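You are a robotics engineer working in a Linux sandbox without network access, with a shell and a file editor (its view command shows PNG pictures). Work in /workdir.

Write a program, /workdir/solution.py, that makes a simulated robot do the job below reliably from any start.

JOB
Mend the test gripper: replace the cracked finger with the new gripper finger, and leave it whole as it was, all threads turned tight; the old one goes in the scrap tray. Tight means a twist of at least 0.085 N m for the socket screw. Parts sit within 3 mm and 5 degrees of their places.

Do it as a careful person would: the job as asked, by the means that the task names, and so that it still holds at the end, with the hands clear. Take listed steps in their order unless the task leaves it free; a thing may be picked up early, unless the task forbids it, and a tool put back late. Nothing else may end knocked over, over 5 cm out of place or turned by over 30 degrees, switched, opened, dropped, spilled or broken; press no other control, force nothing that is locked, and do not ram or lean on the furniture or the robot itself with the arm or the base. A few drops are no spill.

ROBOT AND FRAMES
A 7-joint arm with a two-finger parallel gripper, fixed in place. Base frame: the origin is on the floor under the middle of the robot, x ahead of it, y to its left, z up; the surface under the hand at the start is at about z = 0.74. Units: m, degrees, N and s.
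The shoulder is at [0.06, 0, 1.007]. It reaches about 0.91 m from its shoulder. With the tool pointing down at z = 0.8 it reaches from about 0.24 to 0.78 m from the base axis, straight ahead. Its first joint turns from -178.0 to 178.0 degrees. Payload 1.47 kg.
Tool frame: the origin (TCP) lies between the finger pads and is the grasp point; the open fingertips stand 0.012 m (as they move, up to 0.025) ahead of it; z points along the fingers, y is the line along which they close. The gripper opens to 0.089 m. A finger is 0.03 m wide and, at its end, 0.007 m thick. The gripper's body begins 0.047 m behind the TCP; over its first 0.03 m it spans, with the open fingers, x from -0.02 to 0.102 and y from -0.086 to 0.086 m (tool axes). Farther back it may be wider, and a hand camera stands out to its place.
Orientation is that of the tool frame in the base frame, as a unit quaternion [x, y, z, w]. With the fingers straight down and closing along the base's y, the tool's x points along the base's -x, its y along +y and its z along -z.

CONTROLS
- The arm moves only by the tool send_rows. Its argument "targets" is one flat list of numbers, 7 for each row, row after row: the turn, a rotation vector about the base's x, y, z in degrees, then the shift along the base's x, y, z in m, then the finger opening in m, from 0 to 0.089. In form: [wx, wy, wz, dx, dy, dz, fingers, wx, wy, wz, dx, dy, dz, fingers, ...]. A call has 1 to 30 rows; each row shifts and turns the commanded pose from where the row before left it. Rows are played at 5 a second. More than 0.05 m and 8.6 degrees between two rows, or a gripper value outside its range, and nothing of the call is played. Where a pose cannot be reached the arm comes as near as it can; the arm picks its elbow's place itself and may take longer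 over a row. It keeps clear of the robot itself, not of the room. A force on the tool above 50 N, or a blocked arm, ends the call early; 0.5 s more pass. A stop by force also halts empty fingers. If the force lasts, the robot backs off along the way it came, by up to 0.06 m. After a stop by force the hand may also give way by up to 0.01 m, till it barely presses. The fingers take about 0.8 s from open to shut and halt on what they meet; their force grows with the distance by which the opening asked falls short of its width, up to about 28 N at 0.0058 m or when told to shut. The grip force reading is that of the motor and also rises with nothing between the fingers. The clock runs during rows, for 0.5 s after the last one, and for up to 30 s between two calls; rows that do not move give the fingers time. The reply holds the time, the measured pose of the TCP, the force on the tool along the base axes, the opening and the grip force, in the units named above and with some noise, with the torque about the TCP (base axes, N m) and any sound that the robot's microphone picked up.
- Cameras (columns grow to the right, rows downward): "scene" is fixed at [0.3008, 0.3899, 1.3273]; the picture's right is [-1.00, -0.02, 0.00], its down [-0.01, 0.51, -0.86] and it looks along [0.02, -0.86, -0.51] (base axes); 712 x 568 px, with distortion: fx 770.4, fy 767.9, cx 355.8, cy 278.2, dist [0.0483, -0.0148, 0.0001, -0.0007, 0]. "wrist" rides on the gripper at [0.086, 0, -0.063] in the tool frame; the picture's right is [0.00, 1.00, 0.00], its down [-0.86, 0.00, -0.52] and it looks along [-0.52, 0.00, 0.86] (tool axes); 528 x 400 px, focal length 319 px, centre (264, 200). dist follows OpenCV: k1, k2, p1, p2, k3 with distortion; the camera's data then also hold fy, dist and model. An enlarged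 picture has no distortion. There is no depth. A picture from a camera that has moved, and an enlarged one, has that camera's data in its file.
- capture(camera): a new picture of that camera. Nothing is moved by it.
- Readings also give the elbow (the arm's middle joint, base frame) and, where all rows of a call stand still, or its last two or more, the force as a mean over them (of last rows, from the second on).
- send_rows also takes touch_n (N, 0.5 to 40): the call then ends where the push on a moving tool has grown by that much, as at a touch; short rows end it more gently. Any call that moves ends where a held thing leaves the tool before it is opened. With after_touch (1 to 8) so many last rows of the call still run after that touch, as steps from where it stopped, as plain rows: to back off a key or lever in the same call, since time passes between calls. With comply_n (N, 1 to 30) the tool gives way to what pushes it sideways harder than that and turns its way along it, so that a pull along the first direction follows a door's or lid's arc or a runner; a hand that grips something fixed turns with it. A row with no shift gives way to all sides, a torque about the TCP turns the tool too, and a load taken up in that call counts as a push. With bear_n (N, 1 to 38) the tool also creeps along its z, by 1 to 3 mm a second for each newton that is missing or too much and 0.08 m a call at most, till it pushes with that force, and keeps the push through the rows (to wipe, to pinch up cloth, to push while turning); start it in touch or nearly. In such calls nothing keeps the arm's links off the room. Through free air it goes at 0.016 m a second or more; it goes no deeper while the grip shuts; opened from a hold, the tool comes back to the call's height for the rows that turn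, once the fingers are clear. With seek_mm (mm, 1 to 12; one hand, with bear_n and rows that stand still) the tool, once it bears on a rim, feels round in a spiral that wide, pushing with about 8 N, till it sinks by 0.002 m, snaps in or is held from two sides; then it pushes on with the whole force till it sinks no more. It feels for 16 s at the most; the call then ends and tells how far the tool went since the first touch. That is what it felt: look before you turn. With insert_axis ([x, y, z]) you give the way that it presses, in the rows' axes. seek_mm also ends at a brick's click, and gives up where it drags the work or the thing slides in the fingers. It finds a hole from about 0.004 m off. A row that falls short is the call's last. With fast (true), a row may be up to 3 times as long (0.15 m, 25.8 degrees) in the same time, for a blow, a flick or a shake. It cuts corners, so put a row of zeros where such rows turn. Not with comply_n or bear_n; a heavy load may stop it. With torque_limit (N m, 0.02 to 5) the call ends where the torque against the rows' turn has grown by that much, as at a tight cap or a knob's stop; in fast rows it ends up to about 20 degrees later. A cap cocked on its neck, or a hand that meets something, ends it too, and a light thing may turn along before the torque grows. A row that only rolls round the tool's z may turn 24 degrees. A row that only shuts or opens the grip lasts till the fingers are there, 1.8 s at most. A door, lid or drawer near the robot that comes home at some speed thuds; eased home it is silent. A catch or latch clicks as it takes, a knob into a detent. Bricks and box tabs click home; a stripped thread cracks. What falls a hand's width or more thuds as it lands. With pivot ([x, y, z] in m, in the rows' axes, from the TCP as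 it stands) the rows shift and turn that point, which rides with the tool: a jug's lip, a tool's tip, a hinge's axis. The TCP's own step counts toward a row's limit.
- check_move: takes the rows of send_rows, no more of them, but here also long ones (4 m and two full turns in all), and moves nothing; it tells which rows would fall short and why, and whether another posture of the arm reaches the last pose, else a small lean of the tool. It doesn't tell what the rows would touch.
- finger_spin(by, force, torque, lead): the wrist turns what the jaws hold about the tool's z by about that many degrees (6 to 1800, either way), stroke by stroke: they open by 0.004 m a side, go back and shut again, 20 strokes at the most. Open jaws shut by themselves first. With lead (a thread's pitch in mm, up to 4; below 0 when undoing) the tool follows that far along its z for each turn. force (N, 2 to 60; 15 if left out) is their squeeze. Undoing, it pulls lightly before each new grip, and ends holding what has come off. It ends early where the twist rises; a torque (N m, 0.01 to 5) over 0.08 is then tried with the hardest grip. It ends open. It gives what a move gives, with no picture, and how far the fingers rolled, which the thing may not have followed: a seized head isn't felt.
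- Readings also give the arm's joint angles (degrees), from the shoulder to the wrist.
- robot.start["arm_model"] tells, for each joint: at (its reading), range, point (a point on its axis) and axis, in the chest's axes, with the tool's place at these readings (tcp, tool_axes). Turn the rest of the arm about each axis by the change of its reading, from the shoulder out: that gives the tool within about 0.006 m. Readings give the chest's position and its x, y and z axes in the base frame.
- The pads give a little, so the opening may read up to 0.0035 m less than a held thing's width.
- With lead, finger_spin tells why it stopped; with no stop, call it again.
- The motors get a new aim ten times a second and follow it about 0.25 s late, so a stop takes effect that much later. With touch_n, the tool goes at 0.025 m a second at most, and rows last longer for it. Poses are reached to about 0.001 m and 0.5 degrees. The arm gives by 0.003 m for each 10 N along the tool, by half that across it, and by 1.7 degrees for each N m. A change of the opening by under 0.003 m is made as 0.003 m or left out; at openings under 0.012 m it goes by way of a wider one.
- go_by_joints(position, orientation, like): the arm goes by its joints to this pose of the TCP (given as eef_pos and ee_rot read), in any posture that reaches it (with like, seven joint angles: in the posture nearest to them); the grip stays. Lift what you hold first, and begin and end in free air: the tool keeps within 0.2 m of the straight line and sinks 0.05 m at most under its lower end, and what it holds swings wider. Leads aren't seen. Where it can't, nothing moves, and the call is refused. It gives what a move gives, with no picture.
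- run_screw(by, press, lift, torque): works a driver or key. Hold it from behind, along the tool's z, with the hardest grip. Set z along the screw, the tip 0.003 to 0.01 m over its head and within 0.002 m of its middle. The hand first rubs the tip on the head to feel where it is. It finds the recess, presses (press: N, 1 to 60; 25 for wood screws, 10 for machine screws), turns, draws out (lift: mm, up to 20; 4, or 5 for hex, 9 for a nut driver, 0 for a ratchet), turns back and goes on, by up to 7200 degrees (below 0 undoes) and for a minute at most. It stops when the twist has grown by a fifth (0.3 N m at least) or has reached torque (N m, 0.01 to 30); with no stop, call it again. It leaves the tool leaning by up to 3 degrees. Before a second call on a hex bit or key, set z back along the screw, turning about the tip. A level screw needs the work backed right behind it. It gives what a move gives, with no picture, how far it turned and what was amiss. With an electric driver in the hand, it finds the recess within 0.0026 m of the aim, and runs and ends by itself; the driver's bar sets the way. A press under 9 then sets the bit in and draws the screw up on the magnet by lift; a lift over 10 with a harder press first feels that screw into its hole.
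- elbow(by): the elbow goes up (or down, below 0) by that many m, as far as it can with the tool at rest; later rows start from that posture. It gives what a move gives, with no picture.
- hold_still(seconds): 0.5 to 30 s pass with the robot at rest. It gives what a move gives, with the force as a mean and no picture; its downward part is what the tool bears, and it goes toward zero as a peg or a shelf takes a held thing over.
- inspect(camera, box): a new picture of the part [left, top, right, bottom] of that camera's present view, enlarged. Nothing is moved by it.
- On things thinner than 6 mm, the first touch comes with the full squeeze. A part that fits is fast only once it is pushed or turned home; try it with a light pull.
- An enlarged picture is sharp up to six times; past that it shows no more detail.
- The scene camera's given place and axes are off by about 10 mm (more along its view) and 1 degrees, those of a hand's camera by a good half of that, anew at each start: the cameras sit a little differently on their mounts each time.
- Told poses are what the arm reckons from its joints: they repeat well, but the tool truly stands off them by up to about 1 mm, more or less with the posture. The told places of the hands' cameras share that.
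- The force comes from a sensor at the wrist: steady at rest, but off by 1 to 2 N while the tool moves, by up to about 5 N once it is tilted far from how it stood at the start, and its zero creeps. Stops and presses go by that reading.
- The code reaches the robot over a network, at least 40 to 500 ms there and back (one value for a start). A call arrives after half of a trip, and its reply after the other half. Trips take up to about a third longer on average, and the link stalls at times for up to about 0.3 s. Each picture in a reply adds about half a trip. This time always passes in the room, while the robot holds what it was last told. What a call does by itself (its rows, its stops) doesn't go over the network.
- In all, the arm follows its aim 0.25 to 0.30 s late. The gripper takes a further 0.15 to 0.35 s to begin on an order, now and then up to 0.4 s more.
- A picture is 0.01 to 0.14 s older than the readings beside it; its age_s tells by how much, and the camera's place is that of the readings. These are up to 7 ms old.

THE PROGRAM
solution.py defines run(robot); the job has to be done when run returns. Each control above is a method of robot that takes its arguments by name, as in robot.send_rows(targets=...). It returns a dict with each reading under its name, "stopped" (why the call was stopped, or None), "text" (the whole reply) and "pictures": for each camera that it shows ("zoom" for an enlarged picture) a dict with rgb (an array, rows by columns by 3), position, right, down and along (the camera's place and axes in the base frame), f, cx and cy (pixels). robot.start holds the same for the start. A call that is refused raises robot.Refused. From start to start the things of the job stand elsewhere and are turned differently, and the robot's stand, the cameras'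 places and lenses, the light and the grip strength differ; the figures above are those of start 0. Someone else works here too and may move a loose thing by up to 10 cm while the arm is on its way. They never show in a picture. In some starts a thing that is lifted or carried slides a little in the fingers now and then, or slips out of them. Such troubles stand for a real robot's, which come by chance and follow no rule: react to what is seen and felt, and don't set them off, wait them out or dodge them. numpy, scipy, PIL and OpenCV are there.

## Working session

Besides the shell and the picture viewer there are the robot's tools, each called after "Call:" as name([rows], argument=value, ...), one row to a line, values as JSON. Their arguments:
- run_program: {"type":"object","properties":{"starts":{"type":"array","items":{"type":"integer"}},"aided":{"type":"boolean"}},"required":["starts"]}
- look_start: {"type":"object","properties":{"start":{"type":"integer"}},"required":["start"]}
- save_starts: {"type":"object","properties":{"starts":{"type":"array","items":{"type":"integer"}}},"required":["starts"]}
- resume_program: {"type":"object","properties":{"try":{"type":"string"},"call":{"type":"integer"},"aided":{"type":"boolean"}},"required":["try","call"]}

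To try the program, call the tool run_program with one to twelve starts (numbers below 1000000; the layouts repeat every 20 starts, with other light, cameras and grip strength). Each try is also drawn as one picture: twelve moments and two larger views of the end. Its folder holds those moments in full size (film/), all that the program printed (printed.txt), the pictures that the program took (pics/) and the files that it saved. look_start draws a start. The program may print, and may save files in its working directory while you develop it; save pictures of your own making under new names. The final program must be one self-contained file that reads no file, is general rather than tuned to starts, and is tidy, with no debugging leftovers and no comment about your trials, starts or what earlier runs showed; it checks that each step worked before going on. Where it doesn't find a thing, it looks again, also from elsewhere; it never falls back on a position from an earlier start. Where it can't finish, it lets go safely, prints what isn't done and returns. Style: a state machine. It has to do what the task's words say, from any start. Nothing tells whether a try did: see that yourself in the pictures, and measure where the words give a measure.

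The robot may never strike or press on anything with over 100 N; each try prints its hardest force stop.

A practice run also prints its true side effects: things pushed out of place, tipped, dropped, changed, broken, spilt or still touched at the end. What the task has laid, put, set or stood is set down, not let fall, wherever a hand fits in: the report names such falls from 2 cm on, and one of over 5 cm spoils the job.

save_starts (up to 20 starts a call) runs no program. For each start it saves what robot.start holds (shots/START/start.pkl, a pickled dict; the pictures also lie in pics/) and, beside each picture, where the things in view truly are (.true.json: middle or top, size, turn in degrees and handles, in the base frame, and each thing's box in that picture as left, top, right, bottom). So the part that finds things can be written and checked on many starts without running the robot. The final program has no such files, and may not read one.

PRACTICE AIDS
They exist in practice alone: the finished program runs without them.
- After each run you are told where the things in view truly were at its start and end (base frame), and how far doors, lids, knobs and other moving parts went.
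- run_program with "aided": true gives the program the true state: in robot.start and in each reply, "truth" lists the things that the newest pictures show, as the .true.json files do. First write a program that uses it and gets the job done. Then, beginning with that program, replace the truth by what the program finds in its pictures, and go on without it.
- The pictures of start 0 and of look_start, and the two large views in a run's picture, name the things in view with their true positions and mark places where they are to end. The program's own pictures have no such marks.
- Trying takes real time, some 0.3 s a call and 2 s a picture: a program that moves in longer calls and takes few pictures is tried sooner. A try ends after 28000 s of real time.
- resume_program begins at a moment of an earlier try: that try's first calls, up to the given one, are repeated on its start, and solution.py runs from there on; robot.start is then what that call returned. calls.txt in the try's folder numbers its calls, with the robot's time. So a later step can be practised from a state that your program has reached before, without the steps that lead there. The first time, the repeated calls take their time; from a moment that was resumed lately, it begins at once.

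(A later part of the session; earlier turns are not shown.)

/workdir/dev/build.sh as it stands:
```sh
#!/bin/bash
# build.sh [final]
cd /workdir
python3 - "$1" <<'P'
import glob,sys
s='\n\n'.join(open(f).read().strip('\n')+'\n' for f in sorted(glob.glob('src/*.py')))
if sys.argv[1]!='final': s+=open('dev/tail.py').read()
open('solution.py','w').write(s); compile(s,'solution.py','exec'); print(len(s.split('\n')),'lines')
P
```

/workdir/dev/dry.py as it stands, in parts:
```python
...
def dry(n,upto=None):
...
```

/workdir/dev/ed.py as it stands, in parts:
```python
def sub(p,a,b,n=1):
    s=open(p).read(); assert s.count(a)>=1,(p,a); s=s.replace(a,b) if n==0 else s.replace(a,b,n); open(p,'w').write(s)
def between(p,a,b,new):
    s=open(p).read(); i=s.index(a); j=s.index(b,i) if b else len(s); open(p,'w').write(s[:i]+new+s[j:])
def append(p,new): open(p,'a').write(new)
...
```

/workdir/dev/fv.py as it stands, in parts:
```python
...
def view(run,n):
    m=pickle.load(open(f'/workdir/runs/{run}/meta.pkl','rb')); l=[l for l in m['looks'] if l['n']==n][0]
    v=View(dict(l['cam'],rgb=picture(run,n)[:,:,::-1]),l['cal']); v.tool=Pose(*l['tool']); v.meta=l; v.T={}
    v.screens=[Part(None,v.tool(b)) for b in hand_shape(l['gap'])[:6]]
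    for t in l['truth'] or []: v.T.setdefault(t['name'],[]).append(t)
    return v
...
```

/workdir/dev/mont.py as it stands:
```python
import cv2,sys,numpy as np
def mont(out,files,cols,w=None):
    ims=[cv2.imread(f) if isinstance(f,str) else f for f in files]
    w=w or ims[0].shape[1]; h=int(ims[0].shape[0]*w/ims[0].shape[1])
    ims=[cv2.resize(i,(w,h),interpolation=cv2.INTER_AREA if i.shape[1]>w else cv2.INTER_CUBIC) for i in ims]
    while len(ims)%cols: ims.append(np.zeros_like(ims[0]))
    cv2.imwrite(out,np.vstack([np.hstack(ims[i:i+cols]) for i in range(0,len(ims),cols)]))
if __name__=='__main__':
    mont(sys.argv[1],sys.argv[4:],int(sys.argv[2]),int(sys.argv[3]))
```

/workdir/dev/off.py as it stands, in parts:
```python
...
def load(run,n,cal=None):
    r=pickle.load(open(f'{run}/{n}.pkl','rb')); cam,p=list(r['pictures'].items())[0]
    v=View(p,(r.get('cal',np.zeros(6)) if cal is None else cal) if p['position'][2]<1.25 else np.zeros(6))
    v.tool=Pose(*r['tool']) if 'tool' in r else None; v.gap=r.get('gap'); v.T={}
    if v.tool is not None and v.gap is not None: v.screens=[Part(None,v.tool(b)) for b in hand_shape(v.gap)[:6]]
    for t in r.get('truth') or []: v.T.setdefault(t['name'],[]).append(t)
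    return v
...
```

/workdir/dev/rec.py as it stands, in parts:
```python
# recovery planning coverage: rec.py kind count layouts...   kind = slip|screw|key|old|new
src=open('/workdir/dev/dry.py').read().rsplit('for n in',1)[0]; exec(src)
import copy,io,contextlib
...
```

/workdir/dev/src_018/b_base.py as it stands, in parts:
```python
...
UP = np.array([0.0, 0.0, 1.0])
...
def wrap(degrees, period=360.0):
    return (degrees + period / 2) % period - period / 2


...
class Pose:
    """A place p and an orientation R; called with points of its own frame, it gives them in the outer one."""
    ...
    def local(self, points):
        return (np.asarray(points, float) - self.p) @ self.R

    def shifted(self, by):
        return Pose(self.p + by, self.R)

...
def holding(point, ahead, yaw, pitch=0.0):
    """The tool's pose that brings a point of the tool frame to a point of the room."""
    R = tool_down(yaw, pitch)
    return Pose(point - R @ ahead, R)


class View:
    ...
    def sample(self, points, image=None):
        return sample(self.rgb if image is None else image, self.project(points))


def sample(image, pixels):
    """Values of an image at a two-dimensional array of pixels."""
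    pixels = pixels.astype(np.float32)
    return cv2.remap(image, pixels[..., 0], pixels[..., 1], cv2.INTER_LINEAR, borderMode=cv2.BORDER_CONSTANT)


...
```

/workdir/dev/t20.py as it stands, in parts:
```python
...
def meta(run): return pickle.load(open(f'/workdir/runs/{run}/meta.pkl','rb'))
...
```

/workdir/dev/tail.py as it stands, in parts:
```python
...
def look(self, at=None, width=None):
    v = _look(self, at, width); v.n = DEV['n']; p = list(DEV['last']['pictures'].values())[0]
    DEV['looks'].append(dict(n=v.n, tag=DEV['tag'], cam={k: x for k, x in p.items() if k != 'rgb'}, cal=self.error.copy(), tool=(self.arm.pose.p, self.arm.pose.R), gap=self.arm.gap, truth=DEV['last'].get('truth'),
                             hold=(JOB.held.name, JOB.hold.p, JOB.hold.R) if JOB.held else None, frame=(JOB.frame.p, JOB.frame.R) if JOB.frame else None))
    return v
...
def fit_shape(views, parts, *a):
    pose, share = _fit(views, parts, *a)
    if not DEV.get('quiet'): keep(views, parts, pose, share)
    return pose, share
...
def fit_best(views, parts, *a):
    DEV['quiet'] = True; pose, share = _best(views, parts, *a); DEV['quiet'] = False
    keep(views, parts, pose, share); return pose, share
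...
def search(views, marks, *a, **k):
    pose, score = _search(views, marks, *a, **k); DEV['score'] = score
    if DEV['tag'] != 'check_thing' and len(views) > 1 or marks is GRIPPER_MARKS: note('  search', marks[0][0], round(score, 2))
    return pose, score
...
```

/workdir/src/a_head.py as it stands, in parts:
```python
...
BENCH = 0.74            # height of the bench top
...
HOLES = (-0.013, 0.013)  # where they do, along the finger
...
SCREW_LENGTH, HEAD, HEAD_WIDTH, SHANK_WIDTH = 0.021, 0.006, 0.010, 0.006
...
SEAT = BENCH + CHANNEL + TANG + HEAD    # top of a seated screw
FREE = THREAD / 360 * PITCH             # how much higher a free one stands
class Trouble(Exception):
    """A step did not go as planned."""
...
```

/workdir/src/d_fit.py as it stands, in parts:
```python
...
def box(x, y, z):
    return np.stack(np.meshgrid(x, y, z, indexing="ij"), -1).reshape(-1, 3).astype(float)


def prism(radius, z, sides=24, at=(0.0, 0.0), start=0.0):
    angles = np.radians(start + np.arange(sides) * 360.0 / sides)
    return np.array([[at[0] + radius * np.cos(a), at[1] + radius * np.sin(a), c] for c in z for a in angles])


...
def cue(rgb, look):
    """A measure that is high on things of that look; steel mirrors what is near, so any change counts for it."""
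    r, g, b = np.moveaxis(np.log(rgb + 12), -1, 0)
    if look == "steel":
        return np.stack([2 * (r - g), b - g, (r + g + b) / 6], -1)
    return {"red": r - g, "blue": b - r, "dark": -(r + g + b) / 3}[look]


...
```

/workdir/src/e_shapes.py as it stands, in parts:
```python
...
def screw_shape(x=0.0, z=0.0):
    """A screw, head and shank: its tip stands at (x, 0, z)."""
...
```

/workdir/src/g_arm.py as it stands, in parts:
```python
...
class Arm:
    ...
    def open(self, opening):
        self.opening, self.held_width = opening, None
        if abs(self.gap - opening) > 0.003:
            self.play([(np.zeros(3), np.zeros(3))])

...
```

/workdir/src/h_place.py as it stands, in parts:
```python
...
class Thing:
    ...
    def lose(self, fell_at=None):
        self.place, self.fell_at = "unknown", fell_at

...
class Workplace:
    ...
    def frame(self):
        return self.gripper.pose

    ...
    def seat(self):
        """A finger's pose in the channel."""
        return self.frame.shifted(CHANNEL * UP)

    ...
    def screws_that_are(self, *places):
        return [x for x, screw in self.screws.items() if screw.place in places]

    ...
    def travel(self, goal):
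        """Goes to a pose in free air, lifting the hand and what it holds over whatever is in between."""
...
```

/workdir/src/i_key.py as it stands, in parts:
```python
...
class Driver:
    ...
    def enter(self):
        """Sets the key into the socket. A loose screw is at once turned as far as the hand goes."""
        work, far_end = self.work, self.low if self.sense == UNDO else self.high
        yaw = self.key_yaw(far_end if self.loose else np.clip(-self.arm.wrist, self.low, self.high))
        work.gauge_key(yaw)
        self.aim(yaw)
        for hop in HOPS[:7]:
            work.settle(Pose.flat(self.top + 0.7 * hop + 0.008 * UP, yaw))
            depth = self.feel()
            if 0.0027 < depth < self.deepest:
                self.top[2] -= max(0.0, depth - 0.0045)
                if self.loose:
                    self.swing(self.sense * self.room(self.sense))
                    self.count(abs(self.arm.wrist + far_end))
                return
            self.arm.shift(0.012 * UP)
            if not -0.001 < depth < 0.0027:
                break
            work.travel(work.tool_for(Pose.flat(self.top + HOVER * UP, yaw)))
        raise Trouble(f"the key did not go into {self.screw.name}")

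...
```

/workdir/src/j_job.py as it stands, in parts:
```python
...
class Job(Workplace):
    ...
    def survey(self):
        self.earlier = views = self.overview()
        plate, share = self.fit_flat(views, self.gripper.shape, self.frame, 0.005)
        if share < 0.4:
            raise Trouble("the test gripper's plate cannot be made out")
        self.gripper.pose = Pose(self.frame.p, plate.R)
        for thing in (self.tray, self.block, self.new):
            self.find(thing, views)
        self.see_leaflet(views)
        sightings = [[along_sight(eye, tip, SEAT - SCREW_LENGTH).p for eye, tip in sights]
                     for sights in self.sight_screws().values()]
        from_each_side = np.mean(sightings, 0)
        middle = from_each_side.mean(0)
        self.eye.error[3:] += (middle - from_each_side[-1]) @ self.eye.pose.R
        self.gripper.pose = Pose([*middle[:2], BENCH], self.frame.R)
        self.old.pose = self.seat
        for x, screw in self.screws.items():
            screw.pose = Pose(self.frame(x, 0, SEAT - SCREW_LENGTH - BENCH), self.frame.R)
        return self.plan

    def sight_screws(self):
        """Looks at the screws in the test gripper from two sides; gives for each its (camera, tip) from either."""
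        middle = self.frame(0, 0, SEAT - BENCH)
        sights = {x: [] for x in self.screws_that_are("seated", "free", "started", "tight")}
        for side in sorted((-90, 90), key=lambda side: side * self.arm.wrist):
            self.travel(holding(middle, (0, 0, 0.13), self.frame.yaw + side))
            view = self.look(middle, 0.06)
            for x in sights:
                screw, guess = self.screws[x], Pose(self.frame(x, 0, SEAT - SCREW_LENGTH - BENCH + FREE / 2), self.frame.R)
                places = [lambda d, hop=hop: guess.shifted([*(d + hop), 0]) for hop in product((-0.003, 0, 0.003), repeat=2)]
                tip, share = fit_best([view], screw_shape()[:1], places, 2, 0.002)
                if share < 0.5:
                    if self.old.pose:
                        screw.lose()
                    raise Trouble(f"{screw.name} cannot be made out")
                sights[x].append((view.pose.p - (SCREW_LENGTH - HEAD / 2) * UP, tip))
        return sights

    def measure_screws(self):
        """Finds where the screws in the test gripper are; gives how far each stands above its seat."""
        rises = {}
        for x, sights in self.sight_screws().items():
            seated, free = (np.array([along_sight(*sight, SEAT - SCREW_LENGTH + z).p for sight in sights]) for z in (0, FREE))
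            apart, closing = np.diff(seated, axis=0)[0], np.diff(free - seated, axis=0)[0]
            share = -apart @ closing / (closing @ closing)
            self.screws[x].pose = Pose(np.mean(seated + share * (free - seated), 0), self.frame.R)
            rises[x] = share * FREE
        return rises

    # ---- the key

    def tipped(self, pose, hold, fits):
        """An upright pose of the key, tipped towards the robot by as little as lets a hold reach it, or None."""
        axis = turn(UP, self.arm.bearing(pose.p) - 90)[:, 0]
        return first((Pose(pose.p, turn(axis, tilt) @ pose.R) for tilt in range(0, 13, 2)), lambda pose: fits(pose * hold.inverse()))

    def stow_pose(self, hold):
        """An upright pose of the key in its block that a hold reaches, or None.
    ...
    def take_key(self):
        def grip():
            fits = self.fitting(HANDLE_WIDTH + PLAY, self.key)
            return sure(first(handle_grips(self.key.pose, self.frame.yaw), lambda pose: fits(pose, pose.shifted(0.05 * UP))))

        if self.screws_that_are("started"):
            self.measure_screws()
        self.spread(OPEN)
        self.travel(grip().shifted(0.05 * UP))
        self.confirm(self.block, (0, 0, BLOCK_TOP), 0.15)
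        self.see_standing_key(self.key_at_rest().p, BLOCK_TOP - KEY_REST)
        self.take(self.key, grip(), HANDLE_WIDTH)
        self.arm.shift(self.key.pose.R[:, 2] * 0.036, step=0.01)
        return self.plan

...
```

```bash
cd /workdir; python3 dev/fv.py 024_start9 2 700 173 175 29 31 191 202
```

```text
Traceback (most recent call last):
  File "/workdir/dev/fv.py", line 17, in <module>
    n=int(a); im=cv2.resize(picture(run,n),None,fx=2,fy=2,interpolation=cv2.INTER_CUBIC)
                            ~~~~~~~^^^^^^^
  File "/workdir/dev/fv.py", line 4, in picture
    m=pickle.load(open(f'/workdir/runs/{run}/meta.pkl','rb')); i=[l['n'] for l in m['looks']].index(n)
                                                                 ~~~~~~~~~~~~~~~~~~~~~~~~~~~~~~~~~~^^^
ValueError: 29 is not in list
```

View /workdir/dev/m.png

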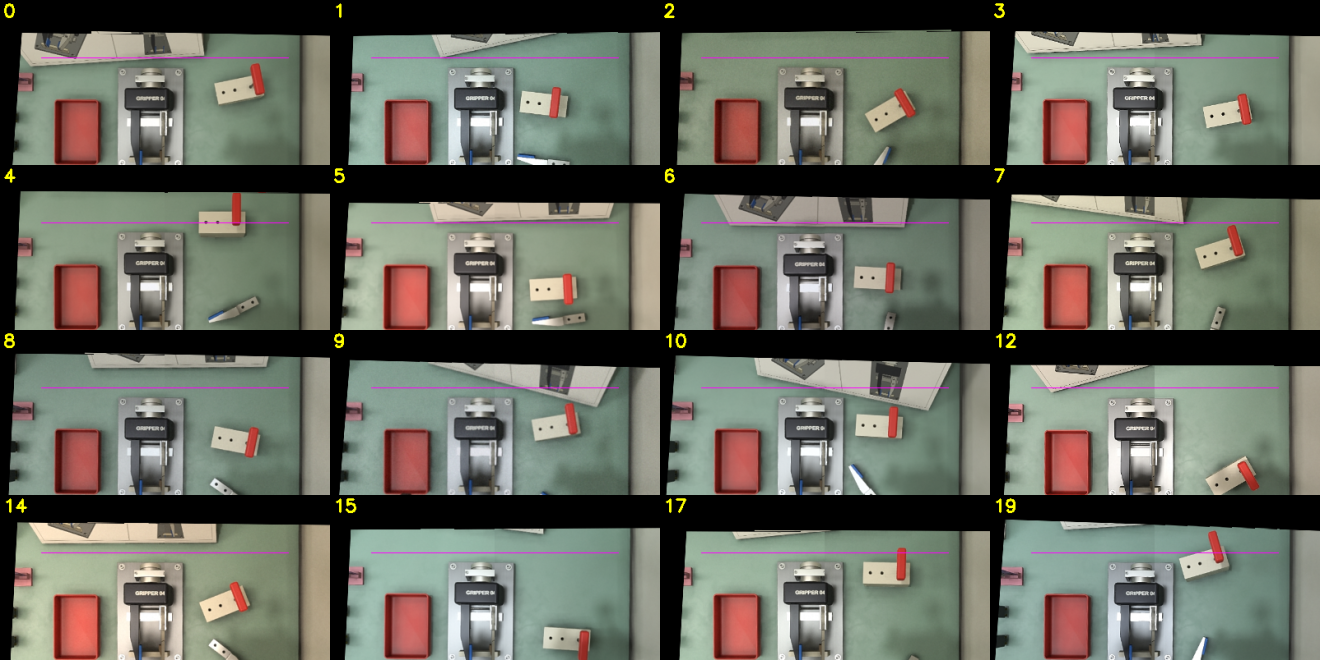

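```bash
cd /workdir; python3 dev/fv.py 024_start9 2 700 173 175 191 202 && echo ok
```

```text
ok
```

View /workdir/dev/m.png

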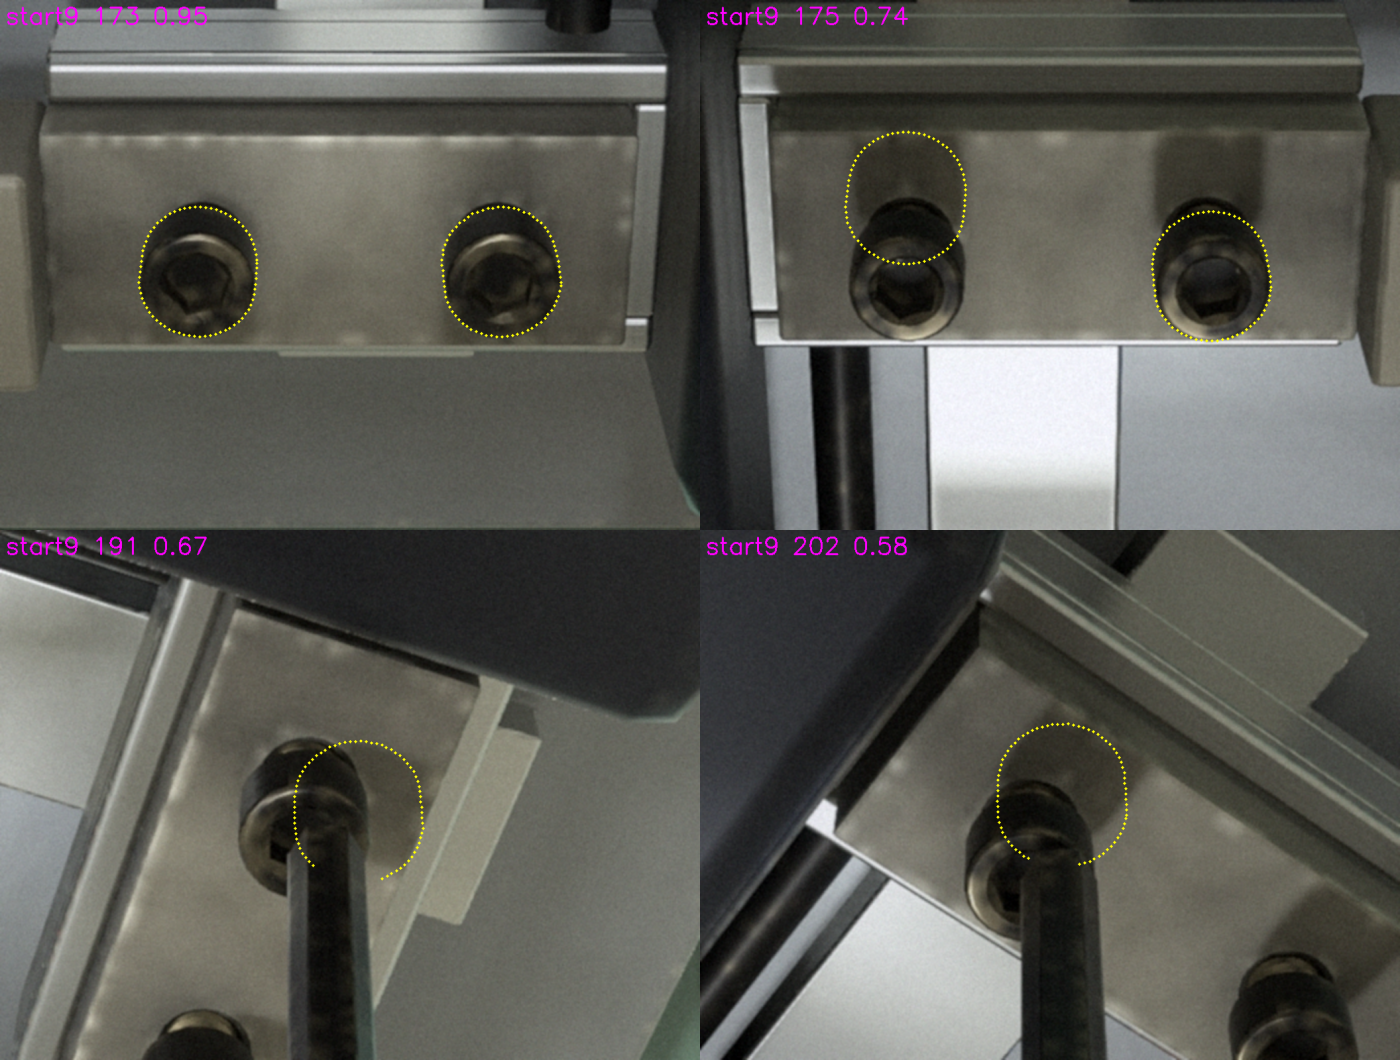

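```bash
cd /workdir; cat dev/off.py; cat dev/ed.py; grep -h "measure_screws" runs/02[0-4]_*/notes.txt | python3 -c "
import sys,re,numpy as np
A=[]
for l in sys.stdin:
    m=re.search(r'(\[\[.*\]\])',l)
    if m: A+=eval(m.group(1))
A=np.array(A); print(len(A))
r=np.hypot(A[:,0],A[:,1])
print('xy pct',np.percentile(r,[50,90,99,100]))
print(np.histogram(A[:,2],np.arange(-4,8.1,0.5)))
print(A[r>1.3])
"
```

```text
# offline helpers
import glob,sys,pickle,json,time
for f in sorted(glob.glob('/workdir/src/*.py')): exec(open(f).read())
sys.path.insert(0,'/workdir/dev')
from mont import mont
def true_fixture(T):
    cf=T['cracked finger'][0]; yaw=cf['yaw']+90; f=Pose.flat([*cf['centre'][:2],BENCH],yaw)
    return Pose.flat(f(0.037,-0.003,0),yaw)
def load(run,n,cal=None):
    r=pickle.load(open(f'{run}/{n}.pkl','rb')); cam,p=list(r['pictures'].items())[0]
    v=View(p,(r.get('cal',np.zeros(6)) if cal is None else cal) if p['position'][2]<1.25 else np.zeros(6))
    v.tool=Pose(*r['tool']) if 'tool' in r else None; v.gap=r.get('gap'); v.T={}
    if v.tool is not None and v.gap is not None: v.screens=[Part(None,v.tool(b)) for b in hand_shape(v.gap)[:6]]
    for t in r.get('truth') or []: v.T.setdefault(t['name'],[]).append(t)
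    return v
def draw(v,pose=None,parts=(),k=2,hand=False):
    im=cv2.resize(np.clip(v.rgb[:,:,::-1],0,255).astype(np.uint8),None,fx=k,fy=k,interpolation=cv2.INTER_CUBIC)
    if pose is not None:
        for look,pts,n in outline(v,pose,parts):
            for q in v.project(pose(pts)) if len(pts) else []: cv2.circle(im,tuple(int(round((c+0.5)*k-0.5)) for c in q),1,(0,255,255),-1)
    for h in v.screens if hand else []: cv2.polylines(im,[np.int32((cv2.convexHull(np.float32(v.project(h.corners)))+0.5)*k)],True,(255,0,255),1)
    return im
def sub(p,a,b,n=1):
    s=open(p).read(); assert s.count(a)>=1,(p,a); s=s.replace(a,b) if n==0 else s.replace(a,b,n); open(p,'w').write(s)
def between(p,a,b,new):
    s=open(p).read(); i=s.index(a); j=s.index(b,i) if b else len(s); open(p,'w').write(s[:i]+new+s[j:])
def append(p,new): open(p,'a').write(new)
A,B,D,E,F,G,H,I,J=('/workdir/src/'+x+'.py' for x in('a_head','b_base','d_fit','e_shapes','f_find','g_arm','h_place','i_key','j_job'))
399
xy pct [0.2236068  0.50990195 0.72801099 3.31360831]
(array([  1,   0,   0,   0,   0,   0,   9,  59,  39,   1,   0,   0,   0,
         4,   1,  33, 126, 117,   9,   0,   0,   0,   0,   0]), array([-4. , -3.5, -3. , -2.5, -2. , -1.5, -1. , -0.5,  0. ,  0.5,  1. ,
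        1.5,  2. ,  2.5,  3. ,  3.5,  4. ,  4.5,  5. ,  5.5,  6. ,  6.5,
        7. ,  7.5,  8. ]))
[[ 0.3 -3.3 -3.8]]
```

```bash
cd /workdir; export OMP_NUM_THREADS=1; cat > dev/heads.py <<'E'
src=open('/workdir/dev/fv.py').read().split("if __name__")[0]; exec(src)
from multiprocessing import Pool
head=screw_shape()[:1]
inner=prism(0.0035,[SCREW_LENGTH-HEAD/2],12)[None]
def one(run):
    out=[]
    m=pickle.load(open(f'/workdir/runs/{run}/meta.pkl','rb'))
    F=Pose(*m['looks'][-1]['frame'])
    for l in m['looks']:
        if l['tag'] not in('survey','take_screw','take_key','finish'): continue
        tool=Pose(*l['tool'])
        if np.linalg.norm(tool(0,0,0.13)-F(0,0,SEAT-BENCH))>0.008 or abs(abs(wrap(tool.yaw-F.yaw))-90)>8: continue
        v=view(run,l['n']); G=Pose(*l['frame'])
        olds=[f for f in m['fits'] if f['px'] and f['px'][0][0]==l['n']]
        for f in olds:
            x=min(HOLES,key=lambda x:abs(G.local(f['pose'][0])[0]-x))
            guess=Pose(G(x,0,SEAT-SCREW_LENGTH-BENCH+FREE/2),G.R)
            fits=[fit_shape([v],head,lambda d:guess.shifted([*(d+hop),0]),2,0.002) for hop in product((-0.003,0,0.003),repeat=2)]
            dk=[float(cue(v.sample(p(inner)),'dark').mean()) for p,s in fits]
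            r=[]
            for k in (0,1):
                sc=[s+k*d for (p,s),d in zip(fits,dk)]; b=int(np.argmax(sc))
                rest=[c for c,(p,s) in zip(sc,fits) if np.linalg.norm(p.p-fits[b][0].p)>0.0012]
                r+=[sc[b]-max(rest,default=sc[b]-2),fits[b][1],np.linalg.norm(fits[b][0].p-f['pose'][0])*1000]
            c=fits[4]; r+=[c[1],np.linalg.norm(c[0].p-fits[b][0].p)*1000,np.linalg.norm(fits[b][0].p-guess.p)*1000]
            out.append((run,l['n'],l['tag'],x,*np.round(r,2).tolist()))
    return out
runs=[f.split('/')[-2] for p in sys.argv[1:] for f in sorted(glob.glob(f'/workdir/runs/{p}*/meta.pkl'))]
with Pool(2) as P: R=sum(P.map(one,runs),[])
A=np.array([r[4:] for r in R]); print(len(A))
for i,n in enumerate('margin0 share0 moved0 margin1 share1 moved1 cshare cdist off'.split()): print(n,np.round(np.percentile(A[:,i],[0,1,5,50,95,99,100]),2))
for r in R:
    if r[7]<0.25 or r[9]>0.5 or (r[11]>0.5 and r[2]!='survey'): print(r)
E
time python3 dev/heads.py 022 023 024 2>&1 | tail -50
```

```text
('024_start2', 31, 'survey', 0.013, 0.31, 1.0, 0.0, 0.05, 1.0, 0.0, 0.62, 2.38, 3.13)
('024_start2', 218, 'take_screw', -0.013, 0.27, 0.81, 0.0, 0.15, 0.81, 0.0, 0.81, 0.0, 0.49)
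('024_start2', 220, 'take_screw', -0.013, 0.13, 0.89, 0.0, 0.04, 0.76, 1.27, 0.75, 0.09, 0.33)
('024_start2', 220, 'take_screw', 0.013, 0.21, 0.83, 0.0, 0.5, 0.79, 0.39, 0.83, 0.54, 0.11)
('024_start2', 345, 'take_key', -0.013, 0.21, 0.88, 0.0, 0.28, 0.72, 0.8, 0.86, 0.78, 0.15)
('024_start2', 347, 'take_key', 0.013, 0.19, 0.92, 0.0, 0.08, 0.92, 0.0, 0.92, 0.0, 0.79)
('024_start45', 32, 'survey', 0.013, 0.25, 1.0, 0.0, 0.18, 1.0, 0.0, 1.0, 0.0, 1.05)
('024_start45', 201, 'take_screw', -0.013, 0.21, 0.85, 0.0, 0.1, 0.85, 0.0, 0.85, 0.0, 0.6)
('024_start45', 203, 'take_screw', -0.013, 0.13, 0.89, 0.0, 0.09, 0.89, 0.0, 0.73, 1.41, 1.31)
('024_start45', 203, 'take_screw', 0.013, 0.24, 0.84, 0.0, 0.2, 0.84, 0.11, 0.84, 0.12, 0.38)
('024_start45', 231, 'take_screw', 0.013, 0.21, 0.84, 0.0, 0.08, 0.84, 0.03, 0.84, 0.05, 0.5)
('024_start45', 318, 'take_key', -0.013, 0.2, 0.92, 0.0, 0.23, 0.92, 0.0, 0.88, 0.0, 0.8)
('024_start47', 32, 'survey', -0.013, 0.36, 1.0, 0.0, 0.08, 1.0, 0.0, 1.0, 0.0, 0.66)
('024_start47', 178, 'take_screw', -0.013, 0.35, 0.92, 0.0, 0.56, 0.81, 0.65, 0.92, 0.65, 0.84)
('024_start47', 181, 'take_screw', -0.013, 0.27, 0.87, 0.0, 0.1, 0.87, 0.0, 0.84, 0.04, 0.92)
('024_start47', 214, 'take_screw', 0.013, 0.42, 0.88, 0.0, 0.74, 0.72, 1.08, 0.87, 1.01, 0.43)
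('024_start5', 29, 'survey', -0.013, 0.4, 0.99, 0.0, 0.23, 0.99, 0.0, 0.57, 2.84, 4.47)
('024_start5', 32, 'survey', 0.013, 0.29, 1.0, 0.0, 0.13, 1.0, 0.0, 0.48, 2.39, 2.97)
('024_start5', 220, 'take_screw', -0.013, 0.38, 0.88, 0.0, 0.22, 0.88, 0.0, 0.88, 0.0, 0.69)
('024_start5', 222, 'take_screw', -0.013, 0.08, 0.81, 0.0, 0.05, 0.73, 0.47, 0.81, 0.37, 0.66)
('024_start5', 222, 'take_screw', 0.013, 0.31, 0.84, 0.0, 0.06, 0.84, 0.0, 0.84, 0.11, 0.79)
('024_start5', 253, 'take_screw', 0.013, 0.39, 0.83, 0.0, 0.21, 0.83, 0.0, 0.83, 0.0, 1.16)
('024_start5', 256, 'take_screw', 0.013, 0.33, 0.87, 0.0, 0.19, 0.87, 0.0, 0.87, 0.0, 0.79)
('024_start5', 337, 'take_key', -0.013, 0.13, 0.85, 0.0, 0.22, 0.79, 0.38, 0.84, 0.36, 0.51)
('024_start55', 30, 'survey', -0.013, 0.33, 1.0, 0.0, 0.08, 1.0, 0.0, 1.0, 0.0, 0.78)
('024_start55', 30, 'survey', 0.013, 0.28, 1.0, 0.0, 0.06, 1.0, 0.0, 1.0, 0.0, 1.1)
('024_start55', 199, 'take_screw', -0.013, 0.2, 0.83, 0.0, 0.35, 0.75, 1.12, 0.75, 0.03, 0.14)
('024_start55', 199, 'take_screw', 0.013, 0.14, 0.79, 0.0, 0.5, 0.72, 1.04, 0.72, 0.0, 0.36)
('024_start55', 314, 'take_key', -0.013, 0.16, 0.89, 0.0, 0.04, 0.89, 0.0, 0.88, 0.01, 1.13)
('024_start76', 189, 'take_screw', -0.013, 0.15, 0.89, 0.0, 0.1, 0.89, 0.0, 0.72, 1.35, 1.59)
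('024_start76', 189, 'take_screw', 0.013, 0.16, 0.92, 0.0, 0.02, 0.76, 1.28, 0.74, 0.01, 0.37)
('024_start76', 219, 'take_screw', 0.013, 0.36, 0.92, 0.0, 0.24, 0.75, 0.69, 0.75, 0.0, 0.56)
('024_start76', 312, 'take_key', -0.013, 0.28, 0.91, 0.0, 0.2, 0.91, 0.0, 0.91, 0.0, 0.76)
('024_start78', 29, 'survey', 0.013, 0.34, 0.99, 0.0, 0.23, 0.99, 0.0, 0.62, 2.44, 3.0)
('024_start78', 31, 'survey', -0.013, 0.35, 1.0, 0.0, 0.07, 1.0, 0.0, 1.0, 0.0, 1.46)
('024_start78', 31, 'survey', 0.013, 0.38, 1.0, 0.0, 0.17, 1.0, 0.0, 1.0, 0.0, 1.65)
('024_start78', 201, 'take_screw', -0.013, 0.16, 0.89, 0.0, 0.21, 0.89, 0.0, 0.84, 0.04, 1.08)
('024_start78', 201, 'take_screw', 0.013, 0.11, 0.89, 0.0, 0.04, 0.76, 1.26, 0.76, 0.0, 0.34)
('024_start78', 230, 'take_screw', 0.013, 0.09, 0.87, 0.0, 0.06, 0.76, 1.23, 0.76, 0.04, 0.33)
('024_start79', 32, 'survey', -0.013, 0.29, 1.0, 0.0, 0.09, 1.0, 0.0, 0.59, 1.99, 3.18)
('024_start79', 32, 'survey', 0.013, 0.27, 1.0, 0.0, 0.03, 1.0, 0.0, 0.53, 2.17, 3.27)
('024_start79', 185, 'take_screw', 0.013, 0.25, 0.88, 0.0, 0.01, 0.63, 2.17, 0.87, 2.17, 1.92)
('024_start79', 215, 'take_screw', 0.013, 0.27, 0.81, 0.0, 0.08, 0.81, 0.0, 0.81, 0.0, 0.53)
('024_start79', 308, 'take_key', -0.013, 0.38, 0.84, 0.0, 0.21, 0.84, 0.0, 0.84, 0.0, 1.06)
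('024_start79', 308, 'take_key', 0.013, 0.23, 0.81, 0.0, 0.11, 0.58, 2.13, 0.8, 2.12, 3.27)
('024_start9', 28, 'survey', 0.013, 0.35, 0.99, 0.0, 0.22, 0.99, 0.0, 0.99, 0.0, 1.98)
('024_start9', 31, 'survey', -0.013, 0.29, 0.97, 0.0, 0.09, 0.97, 0.0, 0.97, 0.0, 0.29)
('024_start9', 31, 'survey', 0.013, 0.23, 0.99, 0.0, 0.1, 0.99, 0.0, 0.99, 0.0, 0.54)
('024_start9', 175, 'take_screw', -0.013, 0.15, 0.87, 0.0, 0.01, 0.87, 0.0, 0.71, 1.19, 1.53)
('024_start9', 175, 'take_screw', 0.013, 0.0, 0.74, 0.0, 0.25, 0.73, 5.97, 0.71, 0.02, 0.22)
real	0m20.347s
user	0m36.792s
sys	0m0.300s
```

```bash
cd /workdir; export OMP_NUM_THREADS=1; cat > dev/heads.py <<'E'
src=open('/workdir/dev/fv.py').read().split("if __name__")[0]; exec(src)
from multiprocessing import Pool
head=screw_shape()[:1]
def one(run):
    out=[]
    m=pickle.load(open(f'/workdir/runs/{run}/meta.pkl','rb'))
    F=Pose(*m['looks'][-1]['frame']); L=[]
    for l in m['looks']:
        if l['tag'] not in('take_screw','take_key','finish'): continue
        tool=Pose(*l['tool'])
        if np.linalg.norm(tool(0,0,0.13)-F(0,0,SEAT-BENCH))>0.008 or abs(abs(wrap(tool.yaw-F.yaw))-90)>8: continue
        L.append(l)
    for a,b in zip(L,L[1:]):
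        if b['n']-a['n']>3: continue
        vs=[view(run,l['n']) for l in(a,b)]
        for f in [f for f in m['fits'] if f['px'] and f['px'][0][0]==b['n']]:
            x=min(HOLES,key=lambda x:abs(F.local(f['pose'][0])[0]-x))
            guess=Pose(F(x,0,SEAT-SCREW_LENGTH-BENCH),F.R)
            fits=[fit_shape(vs,head,lambda d:guess.shifted(d+z*UP),3,REACH) for z in np.linspace(0,FREE,NZ)]
            p,s=max(fits,key=lambda f:f[1]); rest=[t for q,t in fits if np.linalg.norm(q.p-p.p)>0.0012]
            T=[t for v in vs for t in v.T.get('socket screw',[]) if np.linalg.norm(np.array(t['centre'])[:2]-guess.p[:2])<0.005]
            tz=(T[0]['centre'][2]-0.773)*1000 if T else np.nan
            d=guess.local(p.p)*1000
            out.append((run,b['n'],b['tag'],x,*np.round([s,s-max(rest,default=s-1),np.hypot(*d[:2]),d[2],tz],2).tolist()))
    return out
import os
REACH=float(os.environ.get('R',0.0012)); NZ=int(os.environ.get('NZ',5))
runs=[f.split('/')[-2] for p in sys.argv[1:] for f in sorted(glob.glob(f'/workdir/runs/{p}*/meta.pkl'))]
with Pool(2) as P: R=sum(P.map(one,runs),[])
A=np.array([r[4:] for r in R]); print(len(A))
for i,n in enumerate('share margin xy'.split()): print(n,np.round(np.percentile(A[:,i],[0,1,5,50,95,99,100]),2))
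for t in np.unique(A[:,4]): k=A[:,4]==t; print(t,k.sum(),np.round(np.percentile(A[k,3],[0,5,50,95,100]),2) if k.any() else '')
for r in [r for r in R if r[4]<0.6 or r[5]<0.08 or r[6]>0.9 or abs(r[7]-r[8])>1.3][:12]: print(r)
E
time python3 dev/heads.py 020 021 022 023 024 2>&1 | tail -30
```

```text
399
share [0.69 0.75 0.84 0.89 1.   1.   1.  ]
margin [0.01 0.05 0.07 0.27 1.   1.   1.  ]
xy [0.01 0.03 0.07 0.25 0.59 0.67 0.84]
0.0 108 [-0.8  -0.69 -0.18  0.25  0.46]
5.0 291 [2.61 3.7  4.31 4.75 4.94]
('020_start17', 302, 'take_key', -0.013, 0.84, 0.05, 0.61, 4.66, 5.0)
('020_start19', 183, 'take_screw', 0.013, 0.87, 0.07, 0.1, 4.67, 5.0)
('020_start26', 193, 'take_screw', -0.013, 0.88, 0.06, 0.59, 3.56, 5.0)
('020_start26', 222, 'take_screw', 0.013, 0.88, 0.06, 0.58, 3.92, 5.0)
('020_start4', 173, 'take_screw', 0.013, 0.83, 0.07, 0.21, 3.84, 5.0)
('020_start5', 205, 'take_screw', -0.013, 0.73, 0.12, 0.18, 3.68, 5.0)
('021_start17', 179, 'take_screw', -0.013, 0.87, 0.07, 0.4, 4.51, 5.0)
('021_start26', 200, 'take_screw', 0.013, 0.87, 0.07, 0.58, 3.84, 5.0)
('021_start26', 232, 'take_screw', 0.013, 0.89, 0.13, 0.44, 3.65, 5.0)
('021_start26', 312, 'take_key', -0.013, 0.86, 0.06, 0.57, 3.57, 5.0)
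('021_start26', 312, 'take_key', 0.013, 0.86, 1.0, 0.47, 3.62, 5.0)
('022_start14', 177, 'take_screw', -0.013, 0.82, 1.0, 0.19, 2.89, 5.0)
real	0m12.945s
user	0m23.157s
sys	0m0.478s
```

```bash
cd /workdir; export OMP_NUM_THREADS=1; python3 - <<'E'
exec(open('/workdir/dev/ed.py').read())
between(J,"        sightings = [[along_sight","        middle = from_each_side.mean(0)",
'''        hops = box((-0.003, 0, 0.003), (-0.003, 0, 0.003), [0])
        from_each_side = np.mean([[self.fit_screw(x, [view], hops, 2, 0.002).p for x in HOLES]
                                  for view in self.screw_views()], axis=1)
''')
between(J,"        for x, screw in self.screws.items():\n            screw.pose = Pose(self.frame(x, 0, SEAT","    # ---- the key",
'''        for x, screw in self.screws.items():
            screw.pose = self.screw_seat(x)
        return self.plan

    def screw_seat(self, x):
        return Pose(self.frame(x, 0, SEAT - SCREW_LENGTH - BENCH), self.frame.R)

    def screw_views(self):
        """Close views of the screws in the test gripper, from either side."""
        middle, views = self.frame(0, 0, SEAT - BENCH), []
        for side in sorted((-90, 90), key=lambda side: side * self.arm.wrist):
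            self.travel(holding(middle, (0, 0, 0.13), self.frame.yaw + side))
            views.append(self.look(middle, 0.06))
        return views

    def fit_screw(self, x, views, hops, axes, reach):
        """Fits a screw's head along the first two or all three axes, starting from some places near its seat."""
        places = [lambda d, hop=hop: self.screw_seat(x).shifted(hop + d @ np.eye(axes, 3)) for hop in hops]
        pose, share = fit_best(views, screw_shape()[:1], places, axes, reach)
        if share < 0.5:
            if self.old.pose:
                self.screws[x].lose()
            raise Trouble(f"{self.screws[x].name} cannot be made out")
        return pose

    def measure_screws(self):
        """Finds where the screws in the test gripper are; gives how far each stands above its seat."""
        views, present = self.screw_views(), self.screws_that_are("seated", "free", "started", "tight")
        for x in present:
            self.screws[x].pose = self.fit_screw(x, views, box([0], [0], np.linspace(0, FREE, 5)), 3, 0.0012)
        return {x: self.screws[x].pose.p[2] - self.screw_seat(x).p[2] for x in present}

''')
sub(J,'''        if self.screws_that_are("started"):
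            self.measure_screws()
''','''        if self.screws_that_are("started") or any(screw.fumbles for screw in self.screws.values()):
            self.measure_screws()
''')
sub(I,'''        raise Trouble(f"the key did not go into {self.screw.name}")''','''        self.screw.fumbles += 1
        raise Trouble(f"the key did not go into {self.screw.name}")''')
E
grep -n "along_sight\|sight_screws" src/*.py dev/dry.py dev/tail.py; cat dev/dry.py | head -80; grep -n "!!" -B14 -A3 runs/024_start19/notes.txt | cut -c1-170;  grep -n "!!" -B6 -A12 runs/024_start17/notes.txt | cut -c1-170
```

```text
src/h_place.py:46:def along_sight(eye, pose, z):
src/h_place.py:465:        tip = tip.shifted(-slide * UP) if slide > 0.0025 else along_sight(self.eye.pose.p, tip, spot.p[2])
dev/dry.py:53:            return along_sight(views[0].pose.p-0.018*UP,g.shifted((up-FREE/2)*UP),g.p[2]),1
# kinematic dry run: vision and touch are stubbed; checks the flow, reach and clearances for all layouts
exec(open('/workdir/dev/off.py').read())
import traceback
def truth(s):
    T={}
    for f in glob.glob(f'/workdir/shots/{s}/pics/*.true.json'):
        for t in json.load(open(f))['things']: T.setdefault(t['name'],[]).append(t)
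    return T
KEYS={1:None,4:(0.1476,-0.1394,-89.7),6:(0.05,-0.16,-80),9:(0.1,-0.17,-90),10:(0.05,-0.16,-90),12:(0.05,-0.16,-90),16:(0.084,-0.163,-94),19:(0.1,-0.16,-90)}
LEAF={1:(.296,-.054,12),15:(.325,.079,-8),17:(.302,.01,5),19:(.322,.015,4),2:(.327,.04,0),6:(.245,.017,-1),4:(.341,.083,1),5:(.262,-.061,2),9:(.257,-.067,-14),3:(.273,.101,3),7:(.277,.124,-8),8:(.303,-.034,0),10:(.239,-.063,-11),12:(.296,.074,15),14:(.277,.084,0),0:(.247,.119,4),11:(.26,0,0),13:(.26,0,0),16:(.26,0,0),18:(.26,0,0)}
class Bot:
    class Refused(Exception): pass
    def __init__(s,n):
        s.start=pickle.load(open(f'/workdir/shots/{n}/start.pkl','rb')); s.P=Pose(s.start['eef_pos'],Rotation.from_quat(s.start['ee_rot']).as_matrix()); s.gap=0.089; s.t=0; s.bad=[]; s.free=True; s.tq=0
    def reply(s,stop=None):
        q=s.job.arm.posture(s.P) if not s.free else None
        w=q[6] if q is not None else wrap(s.job.arm.bearing(s.P.p)-s.P.yaw)
        return {'eef_pos':s.P.p,'ee_rot':Rotation.from_matrix(s.P.R).as_quat(),'ft_force':[0,0,0],'wrist_torque':[0,0,s.tq],'finger_gap':s.gap,'joint angles':[0]*6+[w],'stopped':stop,'elbow':np.array([0.06,0,1.3]),'text':''}
    def go_by_joints(s,position,orientation,like): s.P=Pose(position,Rotation.from_quat(orientation).as_matrix()); s.free=False; return s.reply()
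    def elbow(s,by): return s.reply()
    def capture(s,camera): return {'pictures':s.start['pictures']}
    def send_rows(s,targets,pivot=None,**k):
        rows=np.reshape(targets,(-1,7)); assert 1<=len(rows)<=30; s.t+=len(rows)*0.2+1.1; j=s.job; stop=None; s.tq=0
        piv=s.P.p+pivot if pivot else None
        for r in rows:
            roll=np.linalg.norm(np.cross(r[:3],s.P.R[:,2]))<0.1 and not r[3:6].any()
            assert np.linalg.norm(r[:3])<=(24.01 if roll else 8.6) and np.linalg.norm(r[3:6])<=0.05,r
            R=Rotation.from_rotvec(r[:3],degrees=True).as_matrix(); s.P=Pose((s.P.p if piv is None else piv+R@(s.P.p-piv))+r[3:6],R@s.P.R)
            if not s.free and not roll:
                q=j.arm.posture(s.P)
                if q is None or q[5]<5 or abs(q[6])>176: s.bad.append((s.tag,np.round(j.frame.local(s.P.p),3).tolist() if j.frame else 0,None if q is None else np.round(q[4:]).tolist(),'yaw',round(wrap(s.P.yaw-j.arm.bearing(s.P.p))),'z',np.round(s.P.R[:,2]@turn(UP,j.arm.bearing(s.P.p)),2).tolist(),'r',round(np.hypot(*(s.P.p-j.arm.shoulder)[:2]),3),'w',round(np.linalg.norm(s.P(0,0,-WRIST_BACK)-j.arm.shoulder),3),len(s.bad)))
        s.gap=rows[-1,6] or s.width
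        if 'bear_n' in k and pivot: s.P=s.P.shifted(UP*(s.drv.top[2]-SOCKET-j.held_pose().p[2]+j.arm.pose.p[2]-s.P.p[2]))
        if k.get('torque_limit')==0.12 and not pivot and s.drv.turned>1700: stop='asked'; s.tq=0.25
        return s.reply(stop)
def dry(n,upto=None):
    T=truth(n); F=true_fixture(T); bot=Bot(n); j=bot.job=Job(bot); j.gripper.pose=j.leaflet.pose=F
    t=T['gripper finger'][0]; P=Pose.flat([*t['centre'][:2],BENCH],t['yaw']+90); NF=Pose(P(0.037,-0.003,0),P.R)
    if 'hex key' in T: k=T['hex key'][0]; B=Pose.flat([*k['centre'][:2],BENCH],k['yaw']); B=Pose(B(-KEY_HOLE,0,0),B.R)
    else: B=F*Pose.flat([*KEYS[n][:2],0],KEYS[n][2])
    G=globals()
    def search(views,marks,around,*a):
        m=marks[0][0]
        if marks is GRIPPER_MARKS: return F,1
        if m=='red' and len(views)==1: return Pose.flat(around,j.key.pose.yaw),1
        return {'blue':NF,'cream':B,'red':F*Pose.flat([-0.021,0.204,0],0)}[m],1
    G['search']=search
    def fit(views,parts,place,count,*a):
        if count==2:
            g=place(np.zeros(2))
            if j.held: return g,1
            x=min(HOLES,key=lambda x:abs(F.local(g.p)[0]-x)); up=FREE*(j.screws[x].place in('free','started'))
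            return along_sight(views[0].pose.p-0.018*UP,g.shifted((up-FREE/2)*UP),g.p[2]),1
        return place(np.zeros(count)),1
    G['fit_shape']=fit; G['fit_best']=lambda v,p,pl,*a:fit(v,p,pl[len(pl)//2] if len(pl)!=27 else pl[10],*a); G['fit_mount']=lambda v,g:(np.zeros(6),g,0)
    class V: pass
    def look(at=None,width=None): v=V(); v.screens=[]; v.pose=j.eye.pose; return v
    j.eye.look=look
    grasp=j.grasp
    def g(thing,width):
        bot.width=width; grasp(thing,width)
    j.grasp=g
    def leaf(views):
        c,y=LEAF[n][:2],LEAF[n][2]; L=Pose.flat([*c,0],y); pts=L(np.array([[-0.0965,v,0] for v in np.arange(-0.21,0.211,0.005)]))
        fr=[min([0.22]+[p[0] for p in pts if abs(p[1]-v)<0.04]) for v in np.linspace(-0.27,0.27,10)]
        j.leaflet.shape=leaflet_shape(np.maximum(fr,max(0.16,F.local(B.p)[0]+0.06)))
    j.see_leaflet=leaf
    j.see_held_key=j.see_key_lean=lambda:None
    def gauge(yaw):
        j.travel(j.tool_for(Pose.flat(j.frame(-0.04,-0.068,0.068),yaw))); j.travel(j.tool_for(Pose.flat(j.frame(0,0,0.06),yaw)))
    j.gauge_key=gauge
    def locate(thing):
        j.spread(OPEN)
        for side in sorted((1,-1),key=lambda side:side*j.arm.wrist): j.view_from(side,thing.pose(thing.fall.middle),0.1)
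    j.locate=locate
    class D(Driver0):
        def __init__(s,*a): super().__init__(*a); bot.drv=s
    G['Driver']=D; seq=[]
    state=j.find_gripper
    try:
13-[30 t52] TAKE_KEY
14-[32 t57]    confirm the key's block [125.7, -120.8, 0.0] y-73.6 q0.90
15-[33 t57]    see_standing_key lean [-1.2, -1.6] s0.92 q0.97 true tilt 2
16-[38 t64]    take the hex key hold [-16.4, -0.0, 91.4] [9.9, 0.0] pitch 12 true centre [-8.3, 0.1, 41.0]
17-[39 t65] UNDO
18-[42 t67]    fit_held [3.6, -0.9, 95.4] was [-16.8, 0.0, 94.1] lean [-2.7, 0.0] q0.72 true centre [-3.8, -0.7, 52.2]
19-[44 t71]    gauge_key [3.9, -0.9, 102.6]
20-[46 t73]    aim [-12.9, -0.1, 44.0] q1.00
21-[49 t78]    swing -75 stiff False tip [1.2, -0.6, 0.2] F[0.5, 0.1, 4.3]
22-[57 t89]    swing -75 stiff False tip [1.6, -2.1, -0.1] F[0.1, 0.3, 4.3]
23-[66 t101]    swing -75 stiff False tip [0.5, 0.4, 0.1] F[0.8, 0.2, 2.8]
24-[75 t113]    swing -75 stiff False tip [0.2, -1.5, 0.2] F[0.6, -0.1, 2.8]
25-[81 t122]    swing -75 stiff False tip [0.1, 0.9, 0.1] F[0.1, -0.6, 3.2]
26-[86 t131]    swing -75 stiff False tip [-2.5, -2.5, -5.9] F[-1.4, -3.0, 5.3]
27:[87 t132] !! Trouble the key did not go into the front screw q1.00 s0.92
28-[87 t132] UNDO
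29-[90 t134]    fit_held [-2.0, 0.0, 97.0] was [3.7, -1.0, 97.0] lean [0.5, -0.0] q0.71 true centre [-3.6, 0.9, 51.8]
30-[92 t139]    gauge_key [-2.0, -0.0, 103.0]
70-[194 t335] CHECK_THING
71-[199 t344]    locate the front screw mid [-126.0, -198.5, 9.9] true [-126.5, -199.5, 10.0] tilt 0 up [0.0, 0.0, 1.0] y-28.8 q0.96
72-[199 t344]    screw_place new finger
73-[199 t344] TAKE_SCREW
74-[209 t366]    measure_screws [[-0.3, -0.0, 4.5]]  yaw 0.25
75-[215 t376]    take the rear screw hold [1.1, -0.0, 36.6] [0.2, 0.0] pitch 0 true centre [0.8, 1.0, 26.1]
76:[218 t380] !! Trouble the rear screw is stuck q0.92 s0.97
77-[218 t380] TAKE_KEY
78-[221 t385]    confirm the key's block [98.9, -149.4, 0.0] y-91.8 q0.90
79-[222 t385]    see_standing_key lean [2.3, -1.1] s0.97 q1.00 true tilt 3
80-[227 t393]    take the hex key hold [-0.4, 0.0, 93.1] [0.2, -0.0] pitch 3 true centre [-0.8, 0.7, 42.1]
81-[228 t394] UNDO
82-[231 t400]    fit_held [-1.2, 0.2, 93.0] was [-0.4, 0.0, 93.1] lean [0.5, 0.0] q0.99 true centre [0.6, -0.3, 41.9]
83-[233 t405]    gauge_key [-0.9, 0.2, 92.6]
84-[235 t406]    aim [12.7, 0.2, 48.5] q0.85
85-[239 t413]    swing 75 stiff False tip [0.4, -0.1, -3.5] F[-1.0, -1.1, 3.3]
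86-[240 t415]    swing 40 stiff False tip [0.6, 0.0, -3.6] F[0.5, -0.8, 2.4]
87-[241 t420]    swing 184 stiff False tip [0.8, -0.2, -3.6] F[-1.1, 0.0, 4.4]
88-[242 t420]    see_key_lean lean [0.5, 0.0] true centre [-0.2, -0.2, 41.5]
```

```bash
cd /workdir; export OMP_NUM_THREADS=1; python3 - <<'E'
exec(open('/workdir/dev/ed.py').read())
between('/workdir/dev/dry.py',"        if count==2:\n","        return place(np.zeros(count)),1","")
sub('/workdir/dev/dry.py',"    class V: pass","    j.fit_screw=lambda x,*a: j.screw_seat(x).shifted(FREE*(j.screws[x].place in('free','started'))*UP)\n    class V: pass")
E
dev/build.sh; timeout 500 python3 dev/dry.py 0 4 12 2>&1 | tail -25; awk 'length>120{print FILENAME": "FNR": "length}' src/*.py; python3 - <<'E'
import ast,re,collections
s=''.join(open(f).read() for f in sorted(__import__('glob').glob('/workdir/src/*.py')))
t=ast.parse(s); names=collections.Counter(re.findall(r'[A-Za-z_]\w*',s))
defs=set()
for n in ast.walk(t):
    if isinstance(n,(ast.FunctionDef,ast.ClassDef)): defs.add(n.name)
    if isinstance(n,ast.Name) and isinstance(n.ctx,ast.Store): defs.add(n.id)
    if isinstance(n,ast.Attribute) and isinstance(n.ctx,ast.Store): defs.add(n.attr)
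    if isinstance(n,ast.alias): defs.add(n.asname or n.name)
print([d for d in defs if names[d]<2])
# unused locals / args
for f in ast.walk(t):
    if isinstance(f,ast.FunctionDef):
        st={n.id for n in ast.walk(f) if isinstance(n,ast.Name) and isinstance(n.ctx,ast.Store)}|{a.arg for a in f.args.args}
        ld={n.id for n in ast.walk(f) if isinstance(n,ast.Name) and isinstance(n.ctx,ast.Load)}
        if st-ld-{'_','self'}: print(f.name,st-ld-{'_','self'})
E
```

```text
2140 lines
0 t790 <0,12> <-0,12> finish [] 0 []
4 t784 <15,0> <15,0> finish [] 0 []
12 t824 turn_new <[-0.14  0.  ],-90> <-0,0> <0,0> finish [] 0 []
src/d_fit.py: 161: 121
src/e_shapes.py: 69: 121
src/g_arm.py: 11: 123
src/h_place.py: 59: 123
src/h_place.py: 125: 125
src/h_place.py: 302: 125
src/h_place.py: 369: 127
src/h_place.py: 385: 124
src/h_place.py: 389: 126
src/h_place.py: 428: 124
src/h_place.py: 458: 121
src/h_zgrips.py: 31: 121
src/h_zgrips.py: 50: 124
src/i_key.py: 45: 124
src/j_job.py: 165: 133
src/j_job.py: 173: 121
src/j_job.py: 180: 129
src/j_job.py: 186: 125
src/j_job.py: 265: 128
src/j_job.py: 279: 122
src/j_job.py: 299: 130
src/j_job.py: 321: 126
src/j_job.py: 417: 130
src/j_job.py: 436: 121
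src/j_job.py: 438: 123
['force', '__mul__', '__call__']
```

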